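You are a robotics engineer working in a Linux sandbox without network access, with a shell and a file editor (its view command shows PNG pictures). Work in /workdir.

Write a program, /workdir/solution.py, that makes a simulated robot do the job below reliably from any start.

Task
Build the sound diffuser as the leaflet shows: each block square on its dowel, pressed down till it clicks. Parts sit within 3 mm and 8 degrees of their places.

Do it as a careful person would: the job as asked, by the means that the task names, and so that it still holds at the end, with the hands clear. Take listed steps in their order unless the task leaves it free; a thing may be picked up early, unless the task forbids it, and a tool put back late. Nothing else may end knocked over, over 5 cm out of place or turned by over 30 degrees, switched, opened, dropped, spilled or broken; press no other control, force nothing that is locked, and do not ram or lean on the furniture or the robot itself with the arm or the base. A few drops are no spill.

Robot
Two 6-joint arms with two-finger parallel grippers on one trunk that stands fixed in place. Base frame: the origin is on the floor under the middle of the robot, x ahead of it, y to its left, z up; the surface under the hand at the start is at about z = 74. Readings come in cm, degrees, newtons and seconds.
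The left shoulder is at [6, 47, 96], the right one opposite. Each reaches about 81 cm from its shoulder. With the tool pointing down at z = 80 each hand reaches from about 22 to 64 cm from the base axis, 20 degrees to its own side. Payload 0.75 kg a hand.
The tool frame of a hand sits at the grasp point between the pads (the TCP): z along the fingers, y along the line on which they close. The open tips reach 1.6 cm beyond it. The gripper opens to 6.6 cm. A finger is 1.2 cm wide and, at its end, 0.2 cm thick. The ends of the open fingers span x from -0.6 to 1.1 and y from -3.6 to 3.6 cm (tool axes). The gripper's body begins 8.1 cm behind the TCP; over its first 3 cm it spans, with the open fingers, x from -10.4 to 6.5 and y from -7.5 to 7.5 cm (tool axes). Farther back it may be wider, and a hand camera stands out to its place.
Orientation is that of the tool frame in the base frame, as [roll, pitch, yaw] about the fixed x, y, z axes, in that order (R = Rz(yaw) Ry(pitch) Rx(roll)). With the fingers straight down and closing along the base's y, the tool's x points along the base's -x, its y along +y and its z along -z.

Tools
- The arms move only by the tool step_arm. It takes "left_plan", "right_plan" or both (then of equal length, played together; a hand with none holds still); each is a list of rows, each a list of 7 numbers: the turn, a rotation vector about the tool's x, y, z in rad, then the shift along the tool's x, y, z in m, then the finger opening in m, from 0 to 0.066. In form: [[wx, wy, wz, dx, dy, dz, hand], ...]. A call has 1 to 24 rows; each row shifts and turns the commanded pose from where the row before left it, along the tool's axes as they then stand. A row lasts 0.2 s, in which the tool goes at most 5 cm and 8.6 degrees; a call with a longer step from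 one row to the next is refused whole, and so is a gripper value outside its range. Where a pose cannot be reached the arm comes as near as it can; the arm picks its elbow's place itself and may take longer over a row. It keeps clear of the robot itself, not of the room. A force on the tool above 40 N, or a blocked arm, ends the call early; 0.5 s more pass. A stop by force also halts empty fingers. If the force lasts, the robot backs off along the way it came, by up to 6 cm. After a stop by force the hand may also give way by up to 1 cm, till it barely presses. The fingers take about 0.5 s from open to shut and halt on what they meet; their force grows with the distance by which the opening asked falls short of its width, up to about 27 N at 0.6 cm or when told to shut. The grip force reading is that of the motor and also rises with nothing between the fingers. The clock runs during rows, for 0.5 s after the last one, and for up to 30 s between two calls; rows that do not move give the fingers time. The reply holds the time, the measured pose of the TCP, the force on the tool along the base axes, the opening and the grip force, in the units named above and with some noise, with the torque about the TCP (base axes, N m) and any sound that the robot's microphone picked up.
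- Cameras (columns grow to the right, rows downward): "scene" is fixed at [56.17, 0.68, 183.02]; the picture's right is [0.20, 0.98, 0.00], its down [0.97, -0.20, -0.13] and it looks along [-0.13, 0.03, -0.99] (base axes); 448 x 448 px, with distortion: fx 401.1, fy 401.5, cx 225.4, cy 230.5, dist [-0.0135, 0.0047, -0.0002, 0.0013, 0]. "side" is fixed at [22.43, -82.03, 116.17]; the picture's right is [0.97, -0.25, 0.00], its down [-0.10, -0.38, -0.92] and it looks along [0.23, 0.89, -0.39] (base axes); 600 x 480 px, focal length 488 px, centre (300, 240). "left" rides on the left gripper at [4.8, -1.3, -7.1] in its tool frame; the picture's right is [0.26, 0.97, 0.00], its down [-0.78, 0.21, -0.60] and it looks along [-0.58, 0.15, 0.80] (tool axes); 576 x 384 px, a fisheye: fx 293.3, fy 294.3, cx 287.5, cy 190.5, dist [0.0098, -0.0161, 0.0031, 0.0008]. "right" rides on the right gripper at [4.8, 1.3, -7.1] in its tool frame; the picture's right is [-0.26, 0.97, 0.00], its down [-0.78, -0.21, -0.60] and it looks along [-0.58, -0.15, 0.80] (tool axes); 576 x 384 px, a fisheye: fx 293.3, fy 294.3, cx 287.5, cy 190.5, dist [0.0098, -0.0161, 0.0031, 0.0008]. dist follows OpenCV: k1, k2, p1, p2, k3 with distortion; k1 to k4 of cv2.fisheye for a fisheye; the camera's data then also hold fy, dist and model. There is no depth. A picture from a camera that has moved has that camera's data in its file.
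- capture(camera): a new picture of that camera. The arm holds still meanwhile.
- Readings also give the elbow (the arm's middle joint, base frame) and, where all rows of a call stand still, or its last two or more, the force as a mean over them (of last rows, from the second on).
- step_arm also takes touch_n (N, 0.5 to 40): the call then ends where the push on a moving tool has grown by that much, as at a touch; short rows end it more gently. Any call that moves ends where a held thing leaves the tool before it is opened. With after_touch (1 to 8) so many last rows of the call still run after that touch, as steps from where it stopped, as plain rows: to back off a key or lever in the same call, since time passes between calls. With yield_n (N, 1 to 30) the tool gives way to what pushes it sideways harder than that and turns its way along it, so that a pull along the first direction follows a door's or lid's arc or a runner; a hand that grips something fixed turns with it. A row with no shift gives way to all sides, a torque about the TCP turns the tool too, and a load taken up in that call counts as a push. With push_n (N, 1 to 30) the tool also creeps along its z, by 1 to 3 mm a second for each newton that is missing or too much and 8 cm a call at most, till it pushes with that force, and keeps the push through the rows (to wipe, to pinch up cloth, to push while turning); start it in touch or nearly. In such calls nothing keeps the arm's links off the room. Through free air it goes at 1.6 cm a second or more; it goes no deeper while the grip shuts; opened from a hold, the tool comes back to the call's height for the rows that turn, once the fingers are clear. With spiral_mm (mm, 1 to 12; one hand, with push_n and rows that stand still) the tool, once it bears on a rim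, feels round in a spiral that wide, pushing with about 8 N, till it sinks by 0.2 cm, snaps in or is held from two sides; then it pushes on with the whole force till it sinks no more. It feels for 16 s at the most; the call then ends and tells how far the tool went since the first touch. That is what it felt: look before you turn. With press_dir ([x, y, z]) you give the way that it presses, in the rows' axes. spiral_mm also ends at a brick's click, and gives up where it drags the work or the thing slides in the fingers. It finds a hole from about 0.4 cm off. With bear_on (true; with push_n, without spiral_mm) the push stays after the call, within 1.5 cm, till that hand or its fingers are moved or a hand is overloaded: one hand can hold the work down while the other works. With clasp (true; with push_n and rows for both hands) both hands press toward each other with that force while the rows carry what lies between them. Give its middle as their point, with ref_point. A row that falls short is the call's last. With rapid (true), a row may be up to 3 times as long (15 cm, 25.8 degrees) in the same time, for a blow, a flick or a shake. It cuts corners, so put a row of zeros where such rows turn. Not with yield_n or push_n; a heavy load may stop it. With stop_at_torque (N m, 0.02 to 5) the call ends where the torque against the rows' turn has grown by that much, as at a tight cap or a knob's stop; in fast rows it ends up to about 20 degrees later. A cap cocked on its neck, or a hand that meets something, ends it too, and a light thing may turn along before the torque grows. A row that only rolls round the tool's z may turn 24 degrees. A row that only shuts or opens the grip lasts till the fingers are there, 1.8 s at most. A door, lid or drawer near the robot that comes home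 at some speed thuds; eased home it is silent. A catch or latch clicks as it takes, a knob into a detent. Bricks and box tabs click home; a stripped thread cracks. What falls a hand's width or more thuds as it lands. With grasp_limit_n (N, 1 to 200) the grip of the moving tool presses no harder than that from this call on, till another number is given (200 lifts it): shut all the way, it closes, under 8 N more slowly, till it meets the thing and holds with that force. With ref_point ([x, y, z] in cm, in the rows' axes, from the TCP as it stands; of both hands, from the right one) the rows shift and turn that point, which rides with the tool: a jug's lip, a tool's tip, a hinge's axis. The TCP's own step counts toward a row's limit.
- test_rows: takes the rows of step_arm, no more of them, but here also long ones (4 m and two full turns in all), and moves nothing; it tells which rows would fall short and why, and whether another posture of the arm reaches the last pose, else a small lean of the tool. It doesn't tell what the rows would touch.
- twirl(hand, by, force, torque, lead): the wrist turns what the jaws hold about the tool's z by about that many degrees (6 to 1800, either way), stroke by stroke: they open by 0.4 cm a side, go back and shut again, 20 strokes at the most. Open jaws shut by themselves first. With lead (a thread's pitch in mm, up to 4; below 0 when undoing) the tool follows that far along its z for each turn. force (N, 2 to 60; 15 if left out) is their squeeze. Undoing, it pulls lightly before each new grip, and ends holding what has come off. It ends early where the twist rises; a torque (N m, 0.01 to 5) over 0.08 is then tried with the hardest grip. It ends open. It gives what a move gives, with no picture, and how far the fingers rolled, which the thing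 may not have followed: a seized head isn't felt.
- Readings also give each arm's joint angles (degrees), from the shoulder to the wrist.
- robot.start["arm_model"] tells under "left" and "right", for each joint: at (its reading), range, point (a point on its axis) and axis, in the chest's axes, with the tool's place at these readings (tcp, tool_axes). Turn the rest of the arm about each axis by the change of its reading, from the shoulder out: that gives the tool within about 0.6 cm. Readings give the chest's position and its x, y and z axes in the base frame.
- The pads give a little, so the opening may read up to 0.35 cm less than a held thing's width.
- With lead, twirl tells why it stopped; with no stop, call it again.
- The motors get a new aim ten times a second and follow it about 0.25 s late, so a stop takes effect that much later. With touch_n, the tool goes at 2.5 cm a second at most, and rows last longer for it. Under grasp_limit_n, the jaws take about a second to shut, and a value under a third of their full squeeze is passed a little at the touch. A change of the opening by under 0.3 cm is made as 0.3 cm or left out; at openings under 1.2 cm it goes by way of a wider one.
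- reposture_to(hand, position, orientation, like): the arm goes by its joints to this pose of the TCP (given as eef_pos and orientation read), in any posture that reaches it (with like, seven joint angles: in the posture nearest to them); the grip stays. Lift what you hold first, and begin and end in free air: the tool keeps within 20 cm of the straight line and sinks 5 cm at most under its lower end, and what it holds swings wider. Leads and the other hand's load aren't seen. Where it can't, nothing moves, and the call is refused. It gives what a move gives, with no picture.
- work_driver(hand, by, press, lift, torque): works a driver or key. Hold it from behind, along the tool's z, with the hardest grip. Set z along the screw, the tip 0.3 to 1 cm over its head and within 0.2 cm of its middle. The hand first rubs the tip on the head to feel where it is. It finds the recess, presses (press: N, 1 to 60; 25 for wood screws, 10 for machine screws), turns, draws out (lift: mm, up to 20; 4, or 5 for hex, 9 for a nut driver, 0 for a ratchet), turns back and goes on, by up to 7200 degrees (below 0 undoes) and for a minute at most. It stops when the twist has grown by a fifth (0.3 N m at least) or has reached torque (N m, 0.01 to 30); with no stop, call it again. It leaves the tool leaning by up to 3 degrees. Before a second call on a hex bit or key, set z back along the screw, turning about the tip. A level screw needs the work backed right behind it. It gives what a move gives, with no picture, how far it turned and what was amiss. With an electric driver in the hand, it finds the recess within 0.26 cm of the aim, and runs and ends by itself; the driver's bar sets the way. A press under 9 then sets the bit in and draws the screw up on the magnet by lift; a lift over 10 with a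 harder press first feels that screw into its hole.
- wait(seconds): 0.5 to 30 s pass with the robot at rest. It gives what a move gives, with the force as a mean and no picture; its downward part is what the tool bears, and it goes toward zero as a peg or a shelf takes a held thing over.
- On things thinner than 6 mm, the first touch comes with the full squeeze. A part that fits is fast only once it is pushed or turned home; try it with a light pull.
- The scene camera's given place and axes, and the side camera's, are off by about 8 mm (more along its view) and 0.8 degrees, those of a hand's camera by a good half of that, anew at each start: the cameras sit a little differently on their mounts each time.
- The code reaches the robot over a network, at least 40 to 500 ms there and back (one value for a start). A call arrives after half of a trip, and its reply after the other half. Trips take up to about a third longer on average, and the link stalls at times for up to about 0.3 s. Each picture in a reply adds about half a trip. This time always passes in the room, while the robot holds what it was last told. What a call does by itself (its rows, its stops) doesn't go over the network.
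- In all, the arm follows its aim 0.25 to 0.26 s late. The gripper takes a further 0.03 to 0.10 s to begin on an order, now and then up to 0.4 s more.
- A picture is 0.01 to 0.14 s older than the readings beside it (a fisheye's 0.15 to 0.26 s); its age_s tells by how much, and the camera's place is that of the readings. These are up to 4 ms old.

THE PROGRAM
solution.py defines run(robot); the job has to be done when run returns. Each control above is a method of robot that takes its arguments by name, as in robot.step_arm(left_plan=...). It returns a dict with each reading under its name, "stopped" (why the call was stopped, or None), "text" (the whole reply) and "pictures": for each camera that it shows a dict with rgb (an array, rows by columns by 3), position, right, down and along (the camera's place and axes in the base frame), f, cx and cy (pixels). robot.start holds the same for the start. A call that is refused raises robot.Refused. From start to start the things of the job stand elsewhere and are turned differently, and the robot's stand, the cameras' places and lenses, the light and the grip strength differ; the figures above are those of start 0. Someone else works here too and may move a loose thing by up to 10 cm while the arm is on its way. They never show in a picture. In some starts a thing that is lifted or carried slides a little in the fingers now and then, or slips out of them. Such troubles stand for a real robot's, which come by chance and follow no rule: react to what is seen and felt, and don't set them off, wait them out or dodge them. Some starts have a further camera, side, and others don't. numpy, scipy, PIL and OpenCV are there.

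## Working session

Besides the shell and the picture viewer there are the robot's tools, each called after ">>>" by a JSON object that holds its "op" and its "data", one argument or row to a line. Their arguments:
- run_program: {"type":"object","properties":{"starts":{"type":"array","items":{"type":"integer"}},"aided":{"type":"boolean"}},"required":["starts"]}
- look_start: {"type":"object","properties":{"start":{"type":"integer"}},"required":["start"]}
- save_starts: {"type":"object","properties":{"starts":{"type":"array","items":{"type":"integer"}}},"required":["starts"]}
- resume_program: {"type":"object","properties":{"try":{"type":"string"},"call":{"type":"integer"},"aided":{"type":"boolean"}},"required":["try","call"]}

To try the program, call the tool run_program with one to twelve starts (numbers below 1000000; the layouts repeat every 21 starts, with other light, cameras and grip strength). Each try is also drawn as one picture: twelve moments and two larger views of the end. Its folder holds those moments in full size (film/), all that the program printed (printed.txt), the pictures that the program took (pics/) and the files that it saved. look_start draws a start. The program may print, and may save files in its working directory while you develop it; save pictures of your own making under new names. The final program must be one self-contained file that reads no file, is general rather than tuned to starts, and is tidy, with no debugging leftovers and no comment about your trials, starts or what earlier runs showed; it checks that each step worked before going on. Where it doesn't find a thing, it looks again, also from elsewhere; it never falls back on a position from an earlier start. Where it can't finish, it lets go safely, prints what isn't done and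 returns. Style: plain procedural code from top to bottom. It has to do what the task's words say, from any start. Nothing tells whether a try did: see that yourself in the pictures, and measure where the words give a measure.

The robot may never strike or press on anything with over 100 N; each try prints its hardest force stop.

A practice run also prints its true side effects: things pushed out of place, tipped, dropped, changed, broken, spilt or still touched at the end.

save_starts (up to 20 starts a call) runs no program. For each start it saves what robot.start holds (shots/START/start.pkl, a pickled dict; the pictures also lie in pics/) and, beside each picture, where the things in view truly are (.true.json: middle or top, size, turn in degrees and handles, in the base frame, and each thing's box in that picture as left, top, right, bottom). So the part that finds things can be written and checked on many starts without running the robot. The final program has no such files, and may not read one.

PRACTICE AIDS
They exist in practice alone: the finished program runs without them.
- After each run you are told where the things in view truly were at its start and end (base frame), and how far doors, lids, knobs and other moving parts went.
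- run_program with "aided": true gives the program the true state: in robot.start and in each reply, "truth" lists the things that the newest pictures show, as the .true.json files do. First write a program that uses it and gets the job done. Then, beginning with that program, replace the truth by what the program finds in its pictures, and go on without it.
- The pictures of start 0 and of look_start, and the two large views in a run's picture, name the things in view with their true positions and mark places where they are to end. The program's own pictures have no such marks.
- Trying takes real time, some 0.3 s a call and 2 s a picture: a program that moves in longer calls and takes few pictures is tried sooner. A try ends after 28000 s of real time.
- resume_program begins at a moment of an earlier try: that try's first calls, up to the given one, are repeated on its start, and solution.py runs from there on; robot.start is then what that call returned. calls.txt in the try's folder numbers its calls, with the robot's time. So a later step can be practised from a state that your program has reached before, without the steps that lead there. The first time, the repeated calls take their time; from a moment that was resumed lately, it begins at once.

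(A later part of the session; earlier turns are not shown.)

```bash
cd /workdir; cat src/a_geom.py src/b_kin.py src/c_model.py
```

```text
import numpy as np
import cv2
from scipy.linalg import block_diag
from scipy.spatial.transform import Rotation

# ---------------------------------------------------------------- geometry (cm, radians)

EX, EY, EZ = np.eye(3)
RAD = np.pi / 180


def rot(w):
    return cv2.Rodrigues(np.asarray(w, float))[0]


def rotvec(R):
    return Rotation.from_matrix(R).as_rotvec()


def frame(R=None, p=(0, 0, 0)):
    T = np.eye(4)
    if R is not None:
        T[:3, :3] = R
    T[:3, 3] = p
    return T


def inv(T):
    return frame(T[:3, :3].T, -T[:3, :3].T @ T[:3, 3])


def apply(T, P):
    return np.asarray(P) @ T[:3, :3].T + T[:3, 3]


def shifted(T, d):
    return frame(T[:3, :3], T[:3, 3] + d)


def nudged(T, d):
    """T shifted by d[:3] and turned by d[3:] about its own origin, both along the outer axes."""
    return frame(rot(d[3:]) @ T[:3, :3], T[:3, 3] + d[:3])


def gap(A, B):
    """The nudge that takes A to B."""
    return np.r_[B[:3, 3] - A[:3, 3], rotvec(B[:3, :3] @ A[:3, :3].T)]


def unit(v):
    return v / (np.linalg.norm(v, axis=-1, keepdims=True) + 1e-12)


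def wrap(a, period=2 * np.pi):
    return (a + period / 2) % period - period / 2


def camera_pose(pic):
    R = np.array([pic["right"], pic["down"], pic["along"]], float).T
    u, _, v = np.linalg.svd(R)
    return frame(u @ v, pic["position"])


def project(pic, P):
    """Pixels of points that are given in the camera's frame."""
    x, y, z = P[..., 0], P[..., 1], P[..., 2]
    k = pic.get("dist", np.zeros(5))
    if pic.get("model") == "fisheye":
        r = np.hypot(x, y) + 1e-12
        t = np.arctan2(r, z)
        t2 = np.minimum(t * t, 2.5)
        s = t * (1 + t2 * (k[0] + t2 * (k[1] + t2 * (k[2] + t2 * k[3])))) / r
        u, v = x * s, y * s
    else:
        z = np.maximum(z, 1e-3)
        x, y = x / z, y / z
        r2 = np.minimum(x * x + y * y, 2.0)
        s = 1 + r2 * (k[0] + r2 * (k[1] + r2 * k[4]))
        u = x * s + 2 * k[2] * x * y + k[3] * (r2 + 2 * x * x)
        v = y * s + 2 * k[3] * x * y + k[2] * (r2 + 2 * y * y)
    return np.stack([pic["f"] * u + pic["cx"], pic.get("fy", pic["f"]) * v + pic["cy"]], -1)


def rays(pic, uv):
    """Unit rays in the camera's frame through these pixels."""
    c = np.array([pic["cx"], pic["cy"]])
    f = np.array([pic["f"], pic.get("fy", pic["f"])])
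    m = (uv - c) / f
    for _ in range(5):
        if pic.get("model") == "fisheye":
            t = np.linalg.norm(m, axis=-1, keepdims=True) + 1e-12
            d = np.concatenate([m / t * np.sin(t), np.cos(t)], -1)
        else:
            d = unit(np.concatenate([m, np.ones_like(m[..., :1])], -1))
        m = m + (uv - project(pic, d)) / f
    return d


# ---------------------------------------------------------------- arm kinematics

HANDS = ("left", "right")


def rz(a):
    c, s, o = np.cos(a), np.sin(a), np.zeros_like(a)
    return np.stack([c, -s, o, s, c, o, o, o, o + 1], -1).reshape(np.shape(a) + (3, 3))


def ry(a):
    c, s, o = np.cos(a), np.sin(a), np.zeros_like(a)
    return np.stack([c, o, s, o, o + 1, o, -s, o, c], -1).reshape(np.shape(a) + (3, 3))


def frames(R, p):
    T = np.zeros(np.broadcast_shapes(np.shape(R)[:-2], np.shape(p)[:-1]) + (4, 4))
    T[..., :3, :3], T[..., :3, 3], T[..., 3, 3] = R, p, 1
    return T


def learn_arm(start, hand):
    m = start["arm_model"][hand]
    p = np.array(m["point"], float)
    upper = p[3] - p[1]
    moving = [0, 1, 3, 4, 5, 6]
    return {
        "name": hand,
        "sign": np.sign(m["axis"][0][2]),
        "shoulder": p[1] + start["chest position"],
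        "upper": np.linalg.norm(upper),
        "crook": np.arctan2(np.hypot(*upper[:2]), upper[2]) - m["at"][1] * RAD,
        "fore": np.linalg.norm(p[5] - p[3]),
        "hand": np.linalg.norm(np.array(m["tcp"]) - p[5]),
        "range": np.array(m["range"], float)[moving] * RAD,
    }


def links(arm, q):
    """Elbow, wrist and tool frame for joint angles q (any number of sets)."""
    q = np.asarray(q, float)
    s = arm["sign"]
    base = rz(s * q[..., 0])
    elbow = arm["shoulder"] + arm["upper"] * (base @ ry(q[..., 1] + arm["crook"]))[..., 2]
    fore = base @ ry(q[..., 1] + q[..., 2])
    wrist = elbow + arm["fore"] * fore[..., 2]
    R = fore @ rz(s * q[..., 3]) @ ry(q[..., 4]) @ rz(s * q[..., 5])
    return elbow, wrist, frames(R, wrist + arm["hand"] * R[..., 2])


def forward(arm, q):
    return links(arm, q)[2]


def inverse(arm, T):
    """Joint angles for tool frames T (elbow up, wrist bent down); the arm is straight where T is too far."""
    s, a, b = arm["sign"], arm["upper"], arm["fore"]
    w = T[..., :3, 3] - arm["hand"] * T[..., :3, 2] - arm["shoulder"]
    d = np.linalg.norm(w, axis=-1)
    dd = np.clip(d, 5, a + b - 0.01)
    aim = np.arctan2(np.hypot(w[..., 0], w[..., 1]), w[..., 2])
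    up = aim - np.arccos((a * a + dd * dd - b * b) / (2 * a * dd))
    fore = aim + np.arccos((b * b + dd * dd - a * a) / (2 * b * dd))
    swing = np.arctan2(w[..., 1], w[..., 0])
    M = np.swapaxes(rz(swing) @ ry(fore), -1, -2) @ T[..., :3, :3]
    q = np.stack([s * swing, up - arm["crook"], fore - up + arm["crook"],
                  s * np.arctan2(M[..., 1, 2], M[..., 0, 2]),
                  np.arccos(np.clip(M[..., 2, 2], -1, 1)),
                  s * np.arctan2(M[..., 2, 1], -M[..., 2, 0])], -1)
    return q


def read_pose(reply, hand):
    R = Rotation.from_euler("xyz", reply[hand + "_orientation"], degrees=True).as_matrix()
    return frame(R, reply[hand + "_eef_pos"])


def pointing(p, heading=0.0, tilt=0.0, roll=0.0):
    """Tool frame at p whose fingers lean from straight down toward the heading; the camera trails them."""
    return frames(rz(np.asarray(heading, float)) @ ry(np.pi - np.asarray(tilt, float))
                  @ rz(np.asarray(roll, float)), p)


def jacobian(arm, q):
    T = forward(arm, q)
    return np.array([gap(T, U) for U in forward(arm, q + 1e-5 * np.eye(6))]).T / 1e-5


# The readings miss the true pose by: joint offsets, sag, play, a shift of the arm's base, one of the tool
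# and a rest that holds only near one posture. These are their spreads.
FLAWS = np.r_[np.r_[np.full(6, 2.5), 1, 0.3, 0.4, 2, 2, 2, np.full(6, 0.2)] * RAD,
              0.3, 0.3, 0.6, np.full(3, 0.3 * RAD), np.repeat([0.15, 0.5 * RAD, 0.08, 0.25 * RAD], 3)]


def joint_error(arm, q, flaws):
    elbow, wrist, T = links(arm, q + 1e-5 * np.r_[np.zeros((1, 6)), np.eye(6)])
    energy = 0.08 * elbow[:, 2] + 0.07 * wrist[:, 2] + 0.08 * (T[:, 2, 3] - 10 * T[:, 2, 2] - T[:, 2, 0])
    return flaws[:6] + flaws[6:12] * (energy[1:] - energy[0]) / 1e-5 + flaws[12:18] * arm["sense"]


def mounts(arm, flaws):
    base = nudged(frame(None, arm["shoulder"]), flaws[18:24]) @ frame(None, -arm["shoulder"])
    return base, nudged(np.eye(4), flaws[24:30] + flaws[30:])


def true_pose(arm, q=None, flaws=None):
    """Where the tool truly is at these readings of the joints."""
    q, flaws = arm["q"] if q is None else q, arm["flaws"] if flaws is None else flaws
    base, tool = mounts(arm, flaws)
    return base @ forward(arm, q + joint_error(arm, q, flaws)) @ tool


def joints_for(arm, T, near=None):
    """The readings at which the tool truly is at T; for many T, the error is taken near one posture."""
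    base, tool = mounts(arm, arm["flaws"])
    q = inverse(arm, inv(base) @ T @ inv(tool))
    return q - joint_error(arm, q - arm["flaws"][:6] if near is None else near, arm["flaws"])


def room(arm, q):
    """How far (degrees) a posture is from the joints' ends, a straight elbow and a straight wrist."""
    ends = np.minimum(q - arm["range"][:, 0], arm["range"][:, 1] - q).min(-1) - 2 * RAD
    elbow = q[..., 2] + min(0, arm["flaws"][2]) - arm["crook"] - 14 * RAD
    wrist = q[..., 4] + min(0, arm["flaws"][4]) - 14 * RAD
    return np.minimum(ends, np.minimum(elbow, wrist)) / RAD


# ---------------------------------------------------------------- the things of the job

SIDE = 4.0
LENGTH = {"cream": 2.5, "orange": 5.0, "teal": 7.5, "brown": 10.0}
BOARD_SIDE, BOARD_THICK, PITCH = 19.0, 1.2, 4.2
DOWEL_RADIUS, DOWEL_HEIGHT = 0.38, 1.3
TABLE = 74.0

# The leaflet's view from above, hangers at the top; its steps go from the lowest blocks to the tallest.
PLAN = (("teal", "cream", "brown", "orange"),
        ("orange", "brown", None, "teal"),
        ("brown", "orange", "teal", "cream"),
        ("cream", "teal", "cream", "orange"))
CELLS = [(r, c) for r in range(4) for c in range(4) if PLAN[r][c]]

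# The leaflet leans on its stand; its seven figures: across, up, half width, half height.
LEAFLET_HALF, LEAFLET_LEAN = np.array([0.1, 21.2, 15.1]), 30 * RAD
FIGURES = ((15.3, 18.8, 3.8, 3.3), (5.2, 18.8, 3.8, 3.3), (-4.9, 18.8, 3.8, 3.3), (-15.1, 18.4, 3.6, 3.3),
           (15.2, 5.3, 3.6, 3.3), (2.5, 6.7, 4.8, 4.5), (-12.6, 5.8, 4.6, 4.5))

RIDGES = np.array([(i, i + d) for d in (1, 2, 4) for i in range(8) if not i & d])

# One finger as two convex pieces: tool x, distance outward from its pad, tool z.
FINGER = (np.array([[0.85, 0, 1.6], [-0.05, 0, 1.6], [0.85, 0.25, 1.6], [2.1, 0.55, -3.3], [2.1, 2.4, -3.3],
                    [-1.5, 0.5, -5.3], [-1.5, 2.5, -5.3], [2.1, 2.6, -5.3]]),
          np.array([[2.1, 0.55, -3.3], [2.1, 2.6, -3.3], [3.0, 0.65, -4.0], [3.0, 2.7, -4.0], [3.2, 0.7, -4.9],
                    [3.2, 2.8, -4.9], [2.4, 0.7, -7.0], [2.4, 3.5, -7.0], [-1.5, 0.5, -5.3], [-1.7, 0.5, -7.5],
                    [-1.7, 3.5, -7.5]]))
TIP, PAD = np.array([0.85, 0.05, 1.6]), np.array([0.35, 0, 0.8])

# Points on the rest of the hand: rail, camera, the bracket opposite it, and wrist.
HAND = np.array([[x, y, z] for x in (-2.6, 2.6) for y in np.linspace(-7.6, 7.6, 7) for z in (-8, -11.2)]
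                + [[x, y, z] for x, z in ((3.6, -7.2), (5.6, -6.4), (6.7, -7.8), (6.7, -11), (-5, -8.3), (-7.6, -8.6),
                                          (-10.3, -9.5), (-11.2, -11.8), (-9, -13.5)) for y in (-2.8, 0, 2.8)]
                + [[4.6 * np.cos(a), 4.6 * np.sin(a), z] for a in np.arange(8) * np.pi / 4 for z in (-14, -18, -22)])


def make_block(kind, T):
    """A block's frame sits at its middle, with z from its hole to its top."""
    return {"kind": kind, "T": T, "half": np.array([SIDE, SIDE, LENGTH[kind]]) / 2}


def make_board(T):
    """The board's frame sits at the middle of its plate, with x toward the hangers."""
    return {"kind": "board", "T": T, "half": np.array([BOARD_SIDE, BOARD_SIDE, BOARD_THICK]) / 2}


def dowel_foot(cell):
    return np.array([(1.5 - cell[0]) * PITCH, (1.5 - cell[1]) * PITCH, BOARD_THICK / 2])


def seat_pose(board, cell, yaw=0.0):
    """Where a block's frame belongs when the block is home on this cell's dowel."""
    return board["T"] @ frame(rz(yaw), dowel_foot(cell) + EZ * LENGTH[PLAN[cell[0]][cell[1]]] / 2)


def resting(kind, posture):
    """A block's frame over the origin when it stands, lies or stands on its head."""
    height = SIDE / 2 if posture == "lies" else LENGTH[kind] / 2
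    return frame(ry({"stands": 0.0, "lies": np.pi / 2, "inverted": np.pi}[posture]), EZ * (TABLE + height))


def on_leaflet(across, up):
    return frame(ry(LEAFLET_LEAN), EZ * TABLE) @ frame(None, [0, across, up])


def corners(body):
    return apply(body["T"], CORNERS * body["half"])


def outline(body):
    """Points along all edges of a box."""
    ends, share = corners(body)[RIDGES], np.linspace(0, 1, 5)[:, None, None]
    return (ends[:, 0] * share + ends[:, 1] * (1 - share)).reshape(-1, 3)


def hand_points(opening):
    tip, rest = FINGER
    finger = np.r_[tip, rest[2:], tip[[0, 1, 2, 2]] * 0.75 + tip[[3, 5, 4, 6]] * 0.25,
                   tip[[0, 1, 2, 2]] * 0.45 + tip[[3, 5, 4, 6]] * 0.55]
    return np.r_[on_finger(finger, 1, opening), on_finger(finger, -1, opening), HAND]


def on_finger(points, side, opening):
    return (points + [0, opening / 2, 0]) * [1, side, 1]


def cast(origin, dirs, bodies):
    """Distance along each ray to the first body or the table, and that body's index (-1: none)."""
    with np.errstate(divide="ignore", invalid="ignore"):
        best = np.where(dirs[:, 2] < -1e-3, (TABLE - origin[2]) / dirs[:, 2], 1e4) + 0.3
        index = np.full(len(dirs), -1)
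        for i, b in enumerate(bodies):
            R = b["T"][:3, :3]
            o, d = (origin - b["T"][:3, 3]) @ R, dirs @ R
            t1, t2 = (-b["half"] - o) / d, (b["half"] - o) / d
            near, far = np.minimum(t1, t2).max(1), np.maximum(t1, t2).min(1)
            hit = (near < far) & (near > 0) & (near < best)
            best[hit], index[hit] = near[hit], i
    return np.where(index < 0, best - 0.3, best), index
```

```bash
cd /workdir; cat src/d_vision.py
```

```text
# ---------------------------------------------------------------- pictures: colours

KINDS = ("other", "board", "cream", "orange", "teal", "brown")

# Lightness, redness and blueness (logarithms, against the table's grey) in light, glare and shade:
# kind, share, mean, spread.
COLOURS = (
    ("other", 1.0, (0.0, 0.0, 0.0), (0.15, 0.025, 0.03)),
    ("other", 0.6, (-0.35, 0.0, 0.01), (0.25, 0.025, 0.035)),
    ("other", 0.4, (0.08, -0.15, -0.08), (0.12, 0.035, 0.03)),
    ("other", 0.2, (-0.3, -0.15, -0.06), (0.2, 0.04, 0.04)),
    ("other", 0.5, (-1.1, 0.0, 0.07), (0.5, 0.05, 0.06)),
    ("other", 0.2, (0.45, 0.0, -0.06), (0.15, 0.018, 0.022)),
    ("other", 0.05, (-0.2, 0.0, -0.1), (0.8, 0.4, 0.4)),
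    ("board", 1.0, (0.17, 0.17, -0.28), (0.18, 0.03, 0.06)),
    ("board", 0.3, (0.2, 0.11, -0.26), (0.08, 0.04, 0.04)),
    ("board", 0.3, (-0.5, 0.24, -0.35), (0.3, 0.04, 0.08)),
    ("cream", 0.7, (0.44, 0.03, -0.18), (0.12, 0.035, 0.035)),
    ("cream", 0.4, (0.36, -0.08, -0.07), (0.08, 0.04, 0.08)),
    ("cream", 0.4, (-0.3, 0.09, -0.19), (0.3, 0.03, 0.035)),
    ("orange", 1.0, (-0.11, 0.48, -0.42), (0.2, 0.07, 0.1)),
    ("orange", 0.3, (0.03, 0.32, -0.35), (0.12, 0.05, 0.07)),
    ("orange", 0.7, (-0.9, 0.56, -0.49), (0.3, 0.07, 0.13)),
    ("teal", 1.0, (0.06, -0.55, 0.02), (0.22, 0.12, 0.035)),
    ("teal", 0.7, (-0.7, -0.55, 0.04), (0.3, 0.13, 0.04)),
    ("brown", 1.0, (-0.5, 0.22, -0.02), (0.2, 0.05, 0.04)),
    ("brown", 0.7, (-1.25, 0.26, -0.03), (0.28, 0.055, 0.05)),
)


def tones(rgb):
    v = np.log(rgb.astype(np.float32) + 6)
    return np.stack([v[..., 1], v[..., 0] - v[..., 1], v[..., 2] - v[..., 1]], -1)


def table_tone(pic, cam):
    """The grey of the table top: the commonest dull colour where the table must be."""
    h, w = pic["rgb"].shape[:2]
    uv = np.stack(np.meshgrid(np.arange(2, w, 4), np.arange(2, h, 4)), -1).reshape(-1, 2)
    d = rays(pic, uv.astype(float)) @ cam[:3, :3].T
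    P = cam[:3, 3] + d * ((TABLE - cam[2, 3]) / np.minimum(d[:, 2:], -1e-3))
    c = tones(cv2.blur(pic["rgb"], (3, 3)))[uv[:, 1], uv[:, 0]]
    dull = (c[:, 0] > 4.2) & (abs(c[:, 1] - 0.06) < 0.14) & (abs(c[:, 2] + 0.1) < 0.2)
    inside = dull & (abs(P[:, 0] - 44) < 17) & (abs(P[:, 1] - 12) < 36)
    c = c[inside] if inside.sum() > 50 else c[dull]
    some = c[::max(1, len(c) // 300)]
    close = (np.abs(some[:, None] - c[None]) < (0.25, 0.025, 0.03)).all(-1)
    return np.median(c[close[close.sum(1).argmax()]], 0)


def kind_maps(pic, grey):
    """For each pixel, how likely it shows each of KINDS."""
    t = tones(cv2.GaussianBlur(pic["rgb"].astype(np.float32), (0, 0), 0.7)) - np.float32(grey)
    t[..., 2] -= 0.08 * t[..., 0]
    p = np.full(t.shape[:2] + (len(KINDS),), 1e-6, np.float32)
    for kind, share, mean, width in COLOURS:
        z = (t - np.float32(mean)) / np.float32(width)
        p[..., KINDS.index(kind)] += np.float32(share / np.prod(width)) / (1 + np.einsum("ijk,ijk->ij", z, z) / 8) ** 5.5
    return p / p.sum(-1, keepdims=True)


def finger_mask(pic, mount, opening):
    mask = np.zeros(pic["rgb"].shape[:2], np.uint8)
    share = np.linspace(0, 1, 5)[:, None, None, None]
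    for side in (-1, 1):
        for piece in FINGER:
            P = on_finger(piece, side, opening)
            P = (P[:, None] * share + P[None] * (1 - share)).reshape(-1, 3)
            cv2.fillConvexPoly(mask, cv2.convexHull(np.int32(project(pic, apply(inv(mount), P)).round())), 1)
    v, u = np.indices(mask.shape)
    mask[np.hypot(u - pic["cx"], v - pic["cy"]) > 1.04 * pic["f"]] = 1
    return cv2.dilate(mask, np.ones((5, 5), np.uint8))


def make_view(pic, rig, mount, grey, opening=None):
    """A picture with the pose of what carries the camera (rig) and the camera's place on it (mount)."""
    h, w = pic["rgb"].shape[:2]
    step = 2 if opening is None else 3
    mask = np.zeros((h, w), np.uint8) if opening is None else finger_mask(pic, mount, opening)
    soft = np.sqrt(cv2.GaussianBlur(pic["rgb"].astype(np.float32), (0, 0), 0.6) + 4)
    return {"pic": pic, "rig": rig, "mount": mount, "mask": mask, "soft": soft, "kinds": kind_maps(pic, grey),
            "light": np.log(soft[..., 1] ** 2 + 2) - grey[0], "step": step,
            "grid": np.stack(np.meshgrid(np.arange(0.0, w, step), np.arange(0.0, h, step)), -1)}


def eye_of(view):
    return (view["rig"] @ view["mount"])[:3, 3]


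def hide(view, P, margin):
    """Mask what the hull of these points covers."""
    hull = cv2.convexHull(np.int32(pixels(view, P).clip(-3000, 3000).round()))
    cv2.fillConvexPoly(view["mask"], hull, 1)
    cv2.polylines(view["mask"], [hull], True, 1, 2 * margin + 1)


def pixels(view, P):
    return project(view["pic"], apply(inv(view["rig"] @ view["mount"]), P))


def in_sight(view, uv, margin=2):
    h, w = view["mask"].shape
    ok = (uv[..., 0] >= margin) & (uv[..., 0] < w - 1 - margin) & (uv[..., 1] >= margin) & (uv[..., 1] < h - 1 - margin)
    u, v = np.clip(uv[..., 0] + 0.5, 0, w - 1).astype(int), np.clip(uv[..., 1] + 0.5, 0, h - 1).astype(int)
    return ok & (view["mask"][v, u] == 0)


def sample(image, uv):
    flat = uv.reshape(-1, 2).astype(np.float32)
    n = len(flat)
    grid = np.zeros((n // 512 + 1, 512, 2), np.float32)
    grid.reshape(-1, 2)[:n] = flat
    layers = image.reshape(image.shape[:2] + (-1,))
    out = [cv2.remap(np.ascontiguousarray(layers[..., i:i + 3]), grid, None, cv2.INTER_LINEAR,
                     borderMode=cv2.BORDER_REPLICATE).reshape(grid.shape[0] * 512, -1)[:n]
           for i in range(0, layers.shape[2], 3)]
    return np.concatenate(out, 1).reshape(uv.shape[:-1] + image.shape[2:])


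def trace(view, uv, bodies):
    """What the model shows at these pixels: the points hit and their bodies."""
    cam = view["rig"] @ view["mount"]
    d = rays(view["pic"], uv) @ cam[:3, :3].T
    t, index = cast(cam[:3, 3], d, bodies)
    return cam[:3, 3] + d * t[:, None], index


def kind_numbers(bodies):
    return np.array([KINDS.index(b["kind"]) if b["kind"] in KINDS else 0 for b in bodies] + [0])


# ---------------------------------------------------------------- pictures: fitting the model's edges

def box_edges(view, body, spacing):
    """Points along a box's edges that face the camera: place, direction, outward direction, whether outline."""
    eye = apply(inv(body["T"]), eye_of(view))
    half, out = body["half"], []
    for a in range(3):
        i, j = (a + 1) % 3, (a + 2) % 3
        for si in (-1, 1):
            for sj in (-1, 1):
                lean = np.array([si * eye[i] - half[i], sj * eye[j] - half[j]])
                if lean.max() <= 0:
                    continue
                mid = np.zeros(3)
                mid[i], mid[j] = si * half[i], sj * half[j]
                scale = view["pic"]["f"] / np.linalg.norm(eye - mid)
                thin = lean / np.linalg.norm(eye - mid) * 2 * half[[j, i]] * scale
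                if thin.min() > 0 and thin.min() < 3:
                    continue
                n = int(np.clip(2 * half[a] * scale / spacing, 2, 40))
                P = mid + np.outer((np.arange(n) + 0.5) / n * 1.8 - 0.9, np.eye(3)[a] * half[a])
                outward = np.sign(mid)
                out.append(np.c_[P, np.tile(np.r_[np.eye(3)[a], outward, lean.min() <= 0], (n, 1))])
    return np.concatenate(out) if out else np.zeros((0, 10))


def dowel_edges(view, board):
    eye = apply(inv(board["T"]), eye_of(view))
    out = []
    for cell in CELLS:
        foot = dowel_foot(cell)
        if view["pic"]["f"] * DOWEL_RADIUS / np.linalg.norm(eye - foot) < 2.5:
            continue
        toward = np.arctan2(*(eye - foot)[1::-1])
        for a in toward + np.arange(8) * np.pi / 4:
            n = np.array([np.cos(a), np.sin(a), 0])
            out.append(np.r_[foot + DOWEL_RADIUS * n + DOWEL_HEIGHT * EZ, np.cross(EZ, n), n, 2])
        if np.hypot(*(eye - foot)[:2]) > 0.45 * eye[2]:
            for a in (toward - np.pi / 2, toward + np.pi / 2):
                n = np.array([np.cos(a), np.sin(a), 0])
                out += [np.r_[foot + DOWEL_RADIUS * n + z * DOWEL_HEIGHT * EZ, EZ, n, 3] for z in (0.35, 0.7)]
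    return np.array(out).reshape(-1, 10)


def visible_edges(view, bodies, chosen, spacing):
    """The chosen bodies' edge points that nothing hides, with the kinds expected on their two sides."""
    cam = view["rig"] @ view["mount"]
    local, owner = [np.zeros((0, 10))], []
    for i in chosen:
        e = box_edges(view, bodies[i], spacing)
        if bodies[i]["kind"] == "board":
            e = np.r_[e, dowel_edges(view, bodies[i])]
        local.append(e)
        owner += [i] * len(e)
    local, owner = np.concatenate(local), np.array(owner, int)
    T = np.array([b["T"] for b in bodies])[owner]
    P = np.einsum("nij,nj->ni", T[:, :3, :3], local[:, :3]) + T[:, :3, 3]
    uv = pixels(view, P)
    keep = in_sight(view, uv, 3) & ((P - cam[:3, 3]) @ cam[:3, 2] > 1)
    local, owner, T, P, uv = local[keep], owner[keep], T[keep], P[keep], uv[keep]
    along = unit(pixels(view, P + 0.01 * np.einsum("nij,nj->ni", T[:, :3, :3], local[:, 3:6])) - uv)
    normal = along[:, ::-1] * [1, -1]
    outward = pixels(view, P + 0.01 * np.einsum("nij,nj->ni", T[:, :3, :3], local[:, 6:9])) - uv
    normal *= np.where((outward * normal).sum(1) < 0, -1, 1)[:, None]
    distance = np.linalg.norm(P - cam[:3, 3], axis=1)
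    keep = np.ones(len(P), bool)
    behind = []
    for step in (-2.5, 0.0, 2.5):
        Q, index = trace(view, uv + step * normal, bodies)
        nearer = np.linalg.norm(Q - cam[:3, 3], axis=1) < distance - 0.25
        keep &= ~(nearer & (index != owner) & (index >= 0)) & in_sight(view, uv + step * normal)
        behind.append(index)
    kinds = kind_numbers(bodies)
    edges = {"local": local[:, :3], "type": local[:, 9], "owner": owner, "uv": uv, "normal": normal,
             "inside": kinds[owner], "outside": kinds[behind[2]], "clear": (behind[2] < 0) | (behind[2] == owner)}
    return {k: v[keep] for k, v in edges.items()}


def edge_strengths(view, edges, reach):
    """How much each place along an edge point's normal looks like that edge."""
    steps = np.arange(-reach - 3, reach + 4)
    line = edges["uv"][:, None] + steps[None, :, None] * edges["normal"][:, None]
    side = edges["normal"][:, None, ::-1] * [1, -1] * np.where(edges["type"] < 2, 1.3, 0.5)[:, None, None]
    colour = sample(view["soft"], np.stack([line - side, line, line + side])).mean(0)
    change = colour[:, 4:-2] - colour[:, 2:-4]
    light = change.mean(-1)
    strength = np.sqrt(light ** 2 + 6 * ((change - light[..., None]) ** 2).mean(-1))
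    kinds = sample(view["kinds"], line)
    board, cream = kinds[..., 1].copy(), kinds[..., 2].copy()
    kinds[..., 1] += cream * np.where(edges["outside"] == 2, 0.4, 0.8)[:, None]
    kinds[..., 2] += board * np.where(edges["outside"] == 1, 0.55, 0.8)[:, None]
    own = np.take_along_axis(kinds, edges["inside"][:, None, None], 2)[..., 0]
    inner, outer = np.maximum(own[:, :-6], own[:, 1:-5]), np.minimum(own[:, 6:], own[:, 5:-1])
    outline = ((edges["type"] == 1) & (edges["outside"] != edges["inside"]))[:, None]
    likely = np.where(outline, (0.1 + inner) * (1.1 - outer), (0.1 + inner) * (0.1 + np.maximum(own[:, 6:], own[:, 5:-1])))
    likely = np.where((edges["type"] == 3)[:, None] & (light < 0), 0, likely)
    seen = in_sight(view, line)
    return strength, likely * (seen[:, :-6] & seen[:, 3:-3] & seen[:, 6:])


def find_edges(view, edges, reach):
    """The offset of the best picture edge along each normal, and a weight for it."""
    strength, likely = edge_strengths(view, edges, reach + 1)
    peak = (strength[:, 1:-1] >= strength[:, :-2]) & (strength[:, 1:-1] > strength[:, 2:])
    steps = np.arange(-reach, reach + 1)
    quality = peak * likely[:, 1:-1] * strength[:, 1:-1] ** 2 / (strength[:, 1:-1] ** 2 + 0.5 ** 2)
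    k = (quality * np.sqrt(strength[:, 1:-1]) * np.exp(-(steps / reach) ** 2)).argmax(1)
    n = np.arange(len(k))
    a, b, c = strength[n, k], strength[n, k + 1], strength[n, k + 2]
    return steps[k] + np.clip(0.5 * (a - c) / np.minimum(a - 2 * b + c, -1e-6), -0.5, 0.5), np.minimum(quality[n, k], 1)


def spread(shift, turn):
    """Covariance of a pose from its spreads (cm and degrees; one number or three each)."""
    return np.diag(np.r_[np.ones(3) * shift, np.ones(3) * turn * RAD] ** 2 + 1e-10)


def fit(view, bodies, free, prior, reaches=(10, 7, 5, 3, 2, 2), start=None):
    """Move the rig and the free bodies (their indices) till the model's edges lie on the picture's.

    The prior is the covariance of their nudges. Returns the picture's pull on the nudges, its information
    matrix, and for each body how many edge points were in sight and how many were found."""
    rig0, poses0 = view["rig"], [bodies[i]["T"] for i in free]
    y, pull, told, tally = np.zeros(len(prior)), np.zeros(len(prior)), np.zeros(prior.shape), np.zeros((len(bodies), 2))
    if start is not None:
        y[:6] = gap(rig0, start)
    slot = np.zeros(len(bodies), int)
    slot[free] = np.arange(len(free))

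    def settle():
        view["rig"] = nudged(rig0, y[:6])
        for k, i in enumerate(free):
            bodies[i]["T"] = nudged(poses0[k], y[6 + 6 * k:12 + 6 * k])

    settle()
    for reach in reaches:
        edges = visible_edges(view, bodies, free, 6)
        owner, normal = edges["owner"], edges["normal"]
        if len(owner) == 0:
            break
        offset, weight = find_edges(view, edges, reach)
        goal = edges["uv"] + offset[:, None] * normal
        weight *= np.where(edges["type"] == 0, 0.5, 1.0)
        for _ in range(3):
            T = np.array([b["T"] for b in bodies])[owner]
            P = np.einsum("nij,nj->ni", T[:, :3, :3], edges["local"]) + T[:, :3, 3]
            uv = pixels(view, P + 1e-3 * np.r_[np.zeros((1, 3)), np.eye(3)][:, None])
            miss, g = ((goal - uv[0]) * normal).sum(1), ((uv[1:] - uv[0]) * normal).sum(2).T / 1e-3
            J = np.zeros((len(P), len(free) + 1, 6))
            J[:, 0] = -np.c_[g, np.cross(P - view["rig"][:3, 3], g)]
            J[np.arange(len(P)), slot[owner] + 1] = np.c_[g, np.cross(P - T[:, :3, 3], g)]
            J = J.reshape(len(P), -1)
            w = weight / (1 + (miss / (0.3 * reach)) ** 2) / max(1.1, reach / 3) ** 2
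            told = J.T @ (J * w[:, None])
            pull = np.linalg.solve(np.eye(len(y)) + told @ prior, J.T @ (w * miss) + told @ y)
            y = prior @ pull
            settle()
        good = (abs(miss) < 1.2) & (weight > 0.1)
        tally = np.stack([np.bincount(owner, None, len(bodies)), np.bincount(owner, good, len(bodies))], 1)
        view["edges"] = (uv[0], goal, good)  #dbg
    return pull, told, tally


def rough_rig(view, bodies, cov, rounds=5):
    """The rig's pose at which the model's colours best cover the picture's, by a shrinking random search."""
    rng = np.random.default_rng(0)
    h, w = view["mask"].shape
    step = 8 if view["pic"].get("model") == "fisheye" else 4
    uv = np.stack(np.meshgrid(np.arange(2, w, step), np.arange(2, h, step)), -1).reshape(-1, 2).astype(float)
    rig0, best = view["rig"], np.zeros(6)
    cov = cov + 1e-10 * np.eye(6)
    root, info = np.linalg.cholesky(cov), np.linalg.inv(cov)
    gain = np.log((view["kinds"] + 0.1) / (view["kinds"][..., :1] + 0.1)) * (1 - view["mask"][..., None].astype(np.float32))
    for k in range(rounds):
        P, index = trace(dict(view, rig=nudged(rig0, best)), uv, bodies)
        kind = kind_numbers(bodies)[index]
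        P, kind = P[kind > 0], kind[kind > 0]
        if len(P) < 5:
            break
        share = np.where(kind == 1, 0.4, 1.0)
        smooth = cv2.blur(gain, (1 + 2 * max(0, 4 - k),) * 2)
        tries = best + np.r_[np.zeros((1, 6)), rng.normal(size=(120, 6)) @ root.T * 0.55 ** k]
        cams = np.array([inv(nudged(rig0, d) @ view["mount"]) for d in tries])
        at = project(view["pic"], P @ cams[:, :3, :3].transpose(0, 2, 1) + cams[:, None, :3, 3]).round().astype(int)
        value = smooth[at[..., 1].clip(0, h - 1), at[..., 0].clip(0, w - 1), kind] @ share
        best = tries[np.argmax(value - 2 * np.einsum("ni,ij,nj->n", tries, info, tries))]
    return nudged(rig0, best)


def find_mount(pics, mount, opening):
    """The hand camera's true place, from where the two fingertips show in pictures of different ground."""
    light = cv2.GaussianBlur(np.max([p["rgb"].max(-1) for p in pics], 0).astype(np.float32), (0, 0), 0.7)
    light = cv2.resize(light, None, fx=4, fy=4, interpolation=cv2.INTER_LINEAR)
    pic, A, b = pics[0], [np.eye(3) * 0.03], [mount[:3, 3] * 0.03]
    for side in (-1, 1):
        tip = on_finger(TIP, side, opening)
        uv = project(pic, apply(inv(mount), tip))
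        ahead = unit(project(pic, apply(inv(mount), tip + [0.2, -0.15 * side, 1])) - uv)
        corner = np.maximum(np.int32((uv - 70) * 4), 0)
        patch = light[corner[1]:corner[1] + 560, corner[0]:corner[0] + 560]
        low, high = np.percentile(patch, (4, 70))
        dark = cv2.morphologyEx(np.uint8(patch < low + min(0.4 * (high - low), 45)), cv2.MORPH_OPEN, np.ones((5, 5)))
        _, label, stats, _ = cv2.connectedComponentsWithStats(dark)
        if len(stats) < 2:
            return mount
        v, u = np.nonzero(label == 1 + stats[1:, cv2.CC_STAT_AREA].argmax())
        found = (np.c_[u, v] + corner + 0.5) / 4 - 0.5
        found = found[np.argsort(found @ ahead)[-6:]].mean(0) + 1.5 * ahead
        DBG.setdefault('tips', []).append(found)  #dbg
        d = mount[:3, :3] @ rays(pic, found)
        A.append(np.eye(3) - np.outer(d, d))
        b.append(A[-1] @ tip)
    place = np.linalg.lstsq(np.concatenate(A), np.concatenate(b), rcond=None)[0]
    return frame(mount[:3, :3], place) if np.linalg.norm(place - mount[:3, 3]) < 3 else mount
```

```bash
cd /workdir; cat src/e_motion.py src/f_find.py
```

```text
# ---------------------------------------------------------------- moving an arm

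STIFFNESS = np.array([100, 255, 400, 60, 120, 50.0])
FRICTION = np.array([0.18, 1.22, 0.41, 0.18, 0.22, 0.30]) * RAD
DROOP = np.array([0.05, 0.60, -0.20, 0.0, 0.20, 0.05]) * RAD
WIDE_OPEN = 6.6


class Setback(Exception):
    """A step did not work out; the job goes on from a new look at things."""


def take_arm(robot, hand):
    arm = learn_arm(robot.start, hand)
    T = read_pose(robot.start, hand)
    arm.update(robot=robot, aim=T, q=inverse(arm, T), sense=np.zeros(6), flaws=np.zeros(len(FLAWS)),
               friction=FRICTION, droop=DROOP, opening=WIDE_OPEN, width=WIDE_OPEN, force=np.zeros(3),
               held=None, clicks=0, way=0.0, in_step=True,
               nominal_mount=inv(T) @ camera_pose(robot.start["pictures"][hand]))
    arm["mount"] = arm["nominal_mount"]
    return arm


def note_pose(arm, T):
    q = inverse(arm, T)
    arm["sense"] = np.clip(arm["sense"] + (q - arm["q"]) / (0.3 * RAD), -1, 1)
    arm["way"] += np.abs(q - arm["q"]).max()
    arm["q"] = q


def note_reply(arm, reply):
    hand = arm["name"]
    note_pose(arm, read_pose(reply, hand))
    arm["width"], arm["force"] = reply[hand + "_opening"], np.array(reply[hand + "_contact_force"])
    heard = [line for line in reply["text"].split("\n") if line.startswith("heard")]
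    arm["clicks"] += any("snap" in line or "click" in line for line in heard)
    DBG['clock'] = reply['clock']  #dbg
    if heard: say('      %s' % heard)  #dbg


def send(arm, poses, **options):
    """Command these tool poses, a row each or more where they lie too far apart."""
    rows = []
    for goal in poses:
        first, way = arm["aim"], gap(arm["aim"], goal)
        n = int(max(np.linalg.norm(way[:3]) / 4.8, np.linalg.norm(way[3:]) / (8.3 * RAD))) + 1
        for k in range(1, n + 1):
            pose = nudged(first, way * k / n)
            step = inv(arm["aim"]) @ pose
            rows.append(np.r_[rotvec(step[:3, :3]), step[:3, 3] / 100, min(arm["opening"] / 100, 0.066)].tolist())
            arm["aim"] = pose
    for k in range(0, len(rows), 24):
        reply = arm["robot"].step_arm(**{arm["name"] + "_plan": rows[k:k + 24]}, **options)
        note_reply(arm, reply)
        if reply["stopped"] or "out of reach" in reply["text"]:
            say('      STOP', [x for x in reply['text'].split('\n') if not x.startswith(('left_', 'right_', 'chest'))])  #dbg
            arm["aim"], arm["in_step"] = read_pose(reply, arm["name"]), False
            if not options:
                raise Setback("the %s arm was stopped" % arm["name"])


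def follow(arm, path, rest=0, learn=True):
    """Take the joints along a path, each aimed past its friction on the side to which it goes."""
    path = np.array(path)
    side = np.clip(np.diff(np.r_[[arm["q"]], path], axis=0) / (0.01 * RAD), -1, 1)
    side *= np.clip(np.abs(path - arm["q"]).max(0) / (0.05 * RAD), 0, 1)
    moved = np.abs(path[-1] - (path[-3] if len(path) > 2 else arm["q"])) > 0.1 * RAD
    aims = list(forward(arm, path - arm["droop"] + arm["friction"] * side))
    send(arm, aims + aims[-1:] * rest)
    dump(what='follow', hand=arm['name'], goal=path[-1], q=arm['q'], side=side[-1], moved=moved, droop=arm['droop'], friction=arm['friction'], learn=learn, n=len(path))  #dbg
    if learn:
        miss = np.clip(arm["q"] - path[-1], -0.8 * RAD, 0.8 * RAD) * moved
        arm["droop"] = DROOP + np.clip(arm["droop"] + 0.45 * miss - DROOP, -1.5 * RAD, 1.5 * RAD)
        arm["friction"] = np.clip(arm["friction"] - 0.08 * miss * side[-1], 0.5 * FRICTION, 1.6 * FRICTION)


def paced(arm, corners, pace):
    """Rows along straight lines through these postures, slower at the two ends."""
    corners = np.array(corners)
    share = np.linspace(0, len(corners) - 1, 40 * (len(corners) - 1) + 1)
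    dense = np.stack([np.interp(share, np.arange(len(corners)), c) for c in corners.T], 1)
    T = forward(arm, dense)
    shift = np.linalg.norm(np.diff(T[:, :3, 3], axis=0), axis=1)
    turn = np.linalg.norm(np.diff(T[:, :3, :3], axis=0), axis=(1, 2)) / np.sqrt(2)
    cost = np.max([shift / pace, turn / (7.5 * RAD), np.abs(np.diff(dense, axis=0)).max(1) / (9 * RAD)], 0)
    cost = np.r_[0, np.cumsum(cost + 1e-9)]
    n = int(cost[-1] + 0.6) + 2
    speed = np.minimum(1, np.minimum((np.arange(n) + 1) * 0.5, (n - np.arange(n)) ** 2 * 0.2))
    return np.stack([np.interp(np.cumsum(speed) / speed.sum() * cost[-1], cost, c) for c in dense.T], 1)


def line(arm, A, B, spacing=1.0):
    """Postures along the straight way from the true pose A to B, without the first."""
    way = gap(A, B)
    n = int(max(np.linalg.norm(way[:3]) / spacing, np.linalg.norm(way[3:]) / (4 * RAD))) + 1
    return np.array([joints_for(arm, nudged(A, way * k / n)) for k in range(1, n + 1)])


def glide(arm, T, pace=1.0, rest=0, learn=True):
    path = line(arm, true_pose(arm), T, pace)
    if room(arm, path).min() < -4:
        raise Setback("a pose is out of the %s arm's reach" % arm["name"])
    if pace > 0.7:
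        before = path[-2] if len(path) > 1 else arm["q"]
        path = np.r_[path[:-1], [0.3 * before + 0.7 * path[-1]], path[-1:]]
    follow(arm, path, rest, learn)


def set_fingers(arm, opening):
    arm["opening"] = opening
    send(arm, [arm["aim"]])


def bear_down(arm, newtons):
    """From where the tool bears on something, aim the soft joints so that it presses straight down."""
    lever = -jacobian(arm, arm["q"])[2] / 100
    aim = arm["q"] - arm["droop"] + newtons * lever / STIFFNESS + arm["friction"] * np.clip(lever * 20, -1, 1)
    now = inverse(arm, arm["aim"])
    send(arm, forward(arm, np.array([(now + aim) / 2, aim, aim])))


def ease_off(arm):
    send(arm, [forward(arm, arm["q"] - arm["droop"])] * 2)


def get_in_step(arm):
    """After a stop, give the robot a whole pose again, so that the rows start from a known one."""
    T = forward(arm, arm["q"] - arm["droop"])
    angles = Rotation.from_matrix(T[:3, :3]).as_euler("xyz", degrees=True)
    try:
        reply = arm["robot"].reposture_to(hand=arm["name"], position=T[:3, 3].tolist(), orientation=angles.tolist(),
                                          like=np.insert(arm["q"] / RAD, 2, 0).tolist())
    except arm["robot"].Refused:
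        return
    note_reply(arm, reply)
    arm["aim"], arm["in_step"] = read_pose(reply, arm["name"]) if reply["stopped"] else T, not reply["stopped"]


# ---------------------------------------------------------------- pictures: finding things

def coarse(view, image):
    return image[::view["step"], ::view["step"]]


def index_map(view, bodies):
    """Which body the model shows at each point of the view's grid (-1: none)."""
    return trace(view, view["grid"].reshape(-1, 2), bodies)[1].reshape(view["grid"].shape[:2])


def row_sums(view, gain):
    return np.pad(np.cumsum(gain * (coarse(view, view["mask"]) == 0), 1), ((1, 1), (1, 0))).astype(np.float32)


def covered(view, sums, T, half):
    """The sum of a gain (given by its row sums) inside a box's outline, for many poses T of the box."""
    P = (CORNERS * half) @ T[:, :3, :3].transpose(0, 2, 1) + T[:, None, :3, 3]
    uv = (pixels(view, P) / view["step"] + [0.5, 1]).astype(np.float32)
    top, bottom = uv[..., 1].min(1), uv[..., 1].max(1)
    v = top[:, None] + (bottom - top)[:, None] * np.linspace(1 / 24, 23 / 24, 12, dtype=np.float32)
    first, way = uv[:, None, RIDGES[:, 0]], uv[:, None, RIDGES[:, 1]] - uv[:, None, RIDGES[:, 0]]
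    share = (v[..., None] - first[..., 1]) / (way[..., 1] + 1e-6)
    u, on = first[..., 0] + share * way[..., 0], abs(share - 0.5) <= 0.5
    left, right = np.where(on, u, 1e4).min(-1), np.where(on, u, -1e4).max(-1)
    inside = sample(sums, np.stack([right, v], -1)) - sample(sums, np.stack([left, v], -1))
    return inside.mean(1) * (bottom - top)


def on_table(tries):
    return frames(rz(tries[..., 2]), tries * [1, 1, 0])


def best_cover(parts, tries, size, poses=on_table):
    """The pose at which boxes (view, row sums, offset, half size) cover most gain, by a shrinking search."""
    rng = np.random.default_rng(0)
    for k in range(7):
        T = poses(tries)
        value = sum(covered(view, sums, T @ offset, half) for view, sums, offset, half in parts)
        elite = tries[np.argsort(-value)[:14 - 2 * k]]
        tries = np.r_[elite, (elite + rng.normal(size=(24,) + elite.shape) * size * 0.62 ** k).reshape(-1, len(size))]
    return T[value.argmax()], value.max()


def find_leaflet(views):
    """The leaflet, by the pattern of its coloured figures on white paper."""
    parts = []
    for view in views:
        coloured = (1 - coarse(view, view["kinds"])[..., 0]) * (coarse(view, view["light"]) < 0.27)
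        paper = np.clip(coarse(view, view["light"]) / 0.2, -1, 1) * (1 - coloured)
        figures, sheet = row_sums(view, 2 * coloured - 0.4 - 0.5 * paper), row_sums(view, 0.3 * paper - coloured)
        parts += [(view, figures, on_leaflet(u, v), np.array([0, w, h])) for u, v, w, h in FIGURES]
        parts.append((view, sheet, on_leaflet(0, LEAFLET_HALF[2]), LEAFLET_HALF))
    tries = np.stack(np.meshgrid(np.arange(52, 75, 2.5), np.arange(-20, 31, 2.5), [-0.15, 0, 0.15]), -1).reshape(-1, 3)
    foot = best_cover(parts, tries, np.array([1.3, 1.3, 0.07]))[0]
    return {"kind": "leaflet", "foot": foot, "T": foot @ on_leaflet(0, LEAFLET_HALF[2]), "half": LEAFLET_HALF}


def own_colour(view, kind):
    kinds = coarse(view, view["kinds"])
    return kinds[..., KINDS.index(kind)] + (0.8 * kinds[..., 2] if kind == "board" else 0)


def colour_tally(view, bodies, shown):
    """For each body, how many grid points where it should show have its colour, and how many the background's."""
    tally, kinds = np.zeros((len(bodies), 2)), coarse(view, view["kinds"])
    inner = (cv2.erode(shown.astype(np.int16), np.ones((2, 2))) == shown) & (coarse(view, view["mask"]) == 0)
    for i, body in enumerate(bodies):
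        if body["kind"] in KINDS:
            here = inner & (shown == i)
            own = own_colour(view, "board" if body["kind"] == "cream" else body["kind"])[here] > 0.25
            tally[i] = own.sum(), (~own & (kinds[here][:, :2].sum(1) > 0.5)).sum()
    return tally


def polish(view, bodies, group):
    """Fit new bodies, as one rigid group, to the picture's edges; how well they then agree with it (0 to 1)."""
    model, mine = bodies + group, list(range(len(bodies), len(bodies) + len(group)))
    lever = np.concatenate([np.zeros((6, 6))] + [carried(group[0], body) for body in group])
    edges = fit(dict(view), model, mine, lever @ on_level(0.5, 6) @ lever.T, (5, 3, 2, 2))[2][mine].sum(0)
    own, wrong = colour_tally(view, model, index_map(view, model))[mine].sum(0)
    whole = cv2.contourArea(cv2.convexHull(np.float32(pixels(view, corners(group[0])) / view["step"])))
    if own < 0.35 * whole or wrong > 0.12 * own or edges[0] < 6:
        return 0.0
    return edges[1] / edges[0]


def carried(leader, body):
    """How a nudge of the leader nudges a body that is fast on it."""
    M = np.eye(6)
    M[:3, 3:] = np.cross(np.eye(3), body["T"][:3, 3] - leader["T"][:3, 3]).T
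    return M


def on_level(shift, turn):
    return spread([shift, shift, 0], [0, 0, turn])


def stray_patches(view, bodies, kind):
    """Patches of this kind's colour over the table that no body explains (as points), and the gain for new bodies."""
    shown = index_map(view, bodies)
    alike = (kind, "leaflet", "board") if kind == "cream" else (kind, "leaflet")
    taken = np.array([body["kind"] in alike for body in bodies] + [False])[shown]
    taken = cv2.dilate(np.uint8(taken), np.ones((3, 3))) > 0
    kinds, own = coarse(view, view["kinds"]), own_colour(view, kind)
    against = kinds[..., 0] + kinds[..., 1] * (kind != "board")
    gain = np.where(taken, -0.1 - against * (shown < 0), own - against - 0.1 * (1 - own))
    eye, d = eye_of(view), rays(view["pic"], view["grid"]) @ (view["rig"] @ view["mount"])[:3, :3].T
    far = (TABLE + 2 - eye[2]) / np.minimum(d[..., 2], -1e-3)
    P = eye + d * far[..., None]
    stray = (own > 0.5) & ~taken & (coarse(view, view["mask"]) == 0) & (abs(P[..., 0] - 52) < 31) & (abs(P[..., 1]) < 66)
    count, label = cv2.connectedComponents(cv2.morphologyEx(np.uint8(stray), cv2.MORPH_OPEN, np.ones((2, 2))))
    area = np.bincount(label.ravel(), ((far * view["step"] / view["pic"]["f"]) ** 2).ravel(), count)
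    least = 90 if kind == "board" else 6
    return [d[label == k] for k in np.argsort(-area) if k and area[k] > least and (label == k).sum() > 12], gain


def seeds(view, patch, height, count=500):
    """Random places (x, y, yaw) at this height along a patch's rays."""
    rng, eye = np.random.default_rng(0), eye_of(view)
    d = patch[rng.integers(len(patch), size=count)]
    return np.c_[(eye + d * (height - eye[2]) / d[:, 2:])[:, :2], rng.uniform(-np.pi, np.pi, count)]


def find_block(view, bodies, kind):
    """A block of this kind that the bodies don't explain yet, or None."""
    patches, gain = stray_patches(view, bodies, kind)
    sums = row_sums(view, gain)
    for patch in patches[:5]:
        found = []
        for posture in ("stands", "lies"):
            block = make_block(kind, resting(kind, posture))
            T, value = best_cover([(view, sums, block["T"], block["half"])], seeds(view, patch, block["T"][2, 3]),
                                  np.array([0.6, 0.6, 0.2]))
            block["T"] = T @ block["T"]
            found.append((max(value, 0) * (1.2 if (kind, posture) == ("cream", "stands") else 1), block))
        rated = [(polish(view, bodies, [block]), value, block) for value, block in found
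                 if value > 0.8 * max(found[0][0], found[1][0])]
        say('        try', kind, [(round(a, 2), round(b), c['T'][:3, 3]) for a, b, c in rated])  #dbg
        rated = [entry for entry in rated if entry[0] > 0.5]
        if rated:
            return max(rated, key=lambda entry: (entry[0] + 0.5) * entry[1])[2]["T"]
    return None


def find_board(view, bodies, group):
    """The board's pose, or None; the group is the board and the blocks on it, as they stood last."""
    offsets = [resting("cream", "stands") @ frame(None, EZ * (BOARD_THICK - LENGTH["cream"]) / 2)]
    offsets += [offsets[0] @ inv(group[0]["T"]) @ body["T"] for body in group[1:]]
    strays = {body["kind"]: stray_patches(view, bodies, body["kind"]) for body in group}
    patches = [patch for kind in strays for patch in strays[kind][0]]
    if not patches:
        return None
    parts = [(view, row_sums(view, strays[body["kind"]][1]), offset, body["half"]) for body, offset in zip(group, offsets)]
    T = best_cover(parts, seeds(view, np.concatenate(patches), TABLE + 2, 1500), np.array([1.5, 1.5, 0.15]))[0]
    moved = [dict(body, T=T @ offset) for body, offset in zip(group, offsets)]
    return moved[0]["T"] if polish(view, bodies, moved) > 0.55 else None


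def unevenness(view, bodies, T, half):
    """How much the brightness varies over a square patch, and how many pixels deep it shows; None if hidden."""
    g = np.linspace(-half, half, 18)
    P = apply(T, np.stack(np.meshgrid(g, g, [0]), -1).reshape(-1, 3))
    uv, eye = pixels(view, P), eye_of(view)
    way = eye - T[:3, 3]
    depth = 2 * half * view["pic"]["f"] * (way @ T[:3, 2]) / (way @ way)
    if depth < 3 or not in_sight(view, uv).all():
        return None
    if (cast(eye, unit(P[::7] - eye), bodies)[0] < np.linalg.norm(P[::7] - eye, axis=1) - 0.3).any():
        return None
    light = np.log(sample(view["soft"] ** 2, uv).sum(-1)).reshape(6, 3, 6, 3).mean((1, 3)).ravel()
    plane = np.c_[np.ones(36), np.indices((6, 6)).reshape(2, -1).T]
    return (light - plane @ np.linalg.lstsq(plane, light, rcond=None)[0]).std(), depth


def end_face(block, end):
    return block["T"] @ frame(ry((1 - end) * np.pi / 2), EZ * end * block["half"][2])


def hole_evidence(view, bodies, block):
    """Above zero if the ends look as the block's frame says: the top smooth, the other end drilled."""
    evidence = 0.0
    for end in (-1, 1):
        seen = unevenness(view, bodies, end_face(block, end), 1.25)
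        if seen:
            evidence -= end * np.clip(np.log(seen[0] / 0.075) / 0.35, -1, 1) * np.clip((seen[1] - 6) / 8, 0, 1)
    return evidence


def dowel_evidence(view, bodies, board):
    """For each quarter turn of the board's frame, above zero if the plan's bare cell then looks bare."""
    bare = [(r, c) for r in range(4) for c in range(4) if not PLAN[r][c]][0]
    evidence = np.zeros(4)
    for k in range(4):
        seen = unevenness(view, bodies, board["T"] @ frame(rz(k * np.pi / 2)) @ frame(None, dowel_foot(bare) + 0.5 * EZ), 0.9)
        if seen:
            evidence[k] = np.clip(np.log(0.028 / seen[0]) / 0.5, -1, 1) * np.clip((seen[1] - 3) / 8, 0, 1)
    return evidence
```

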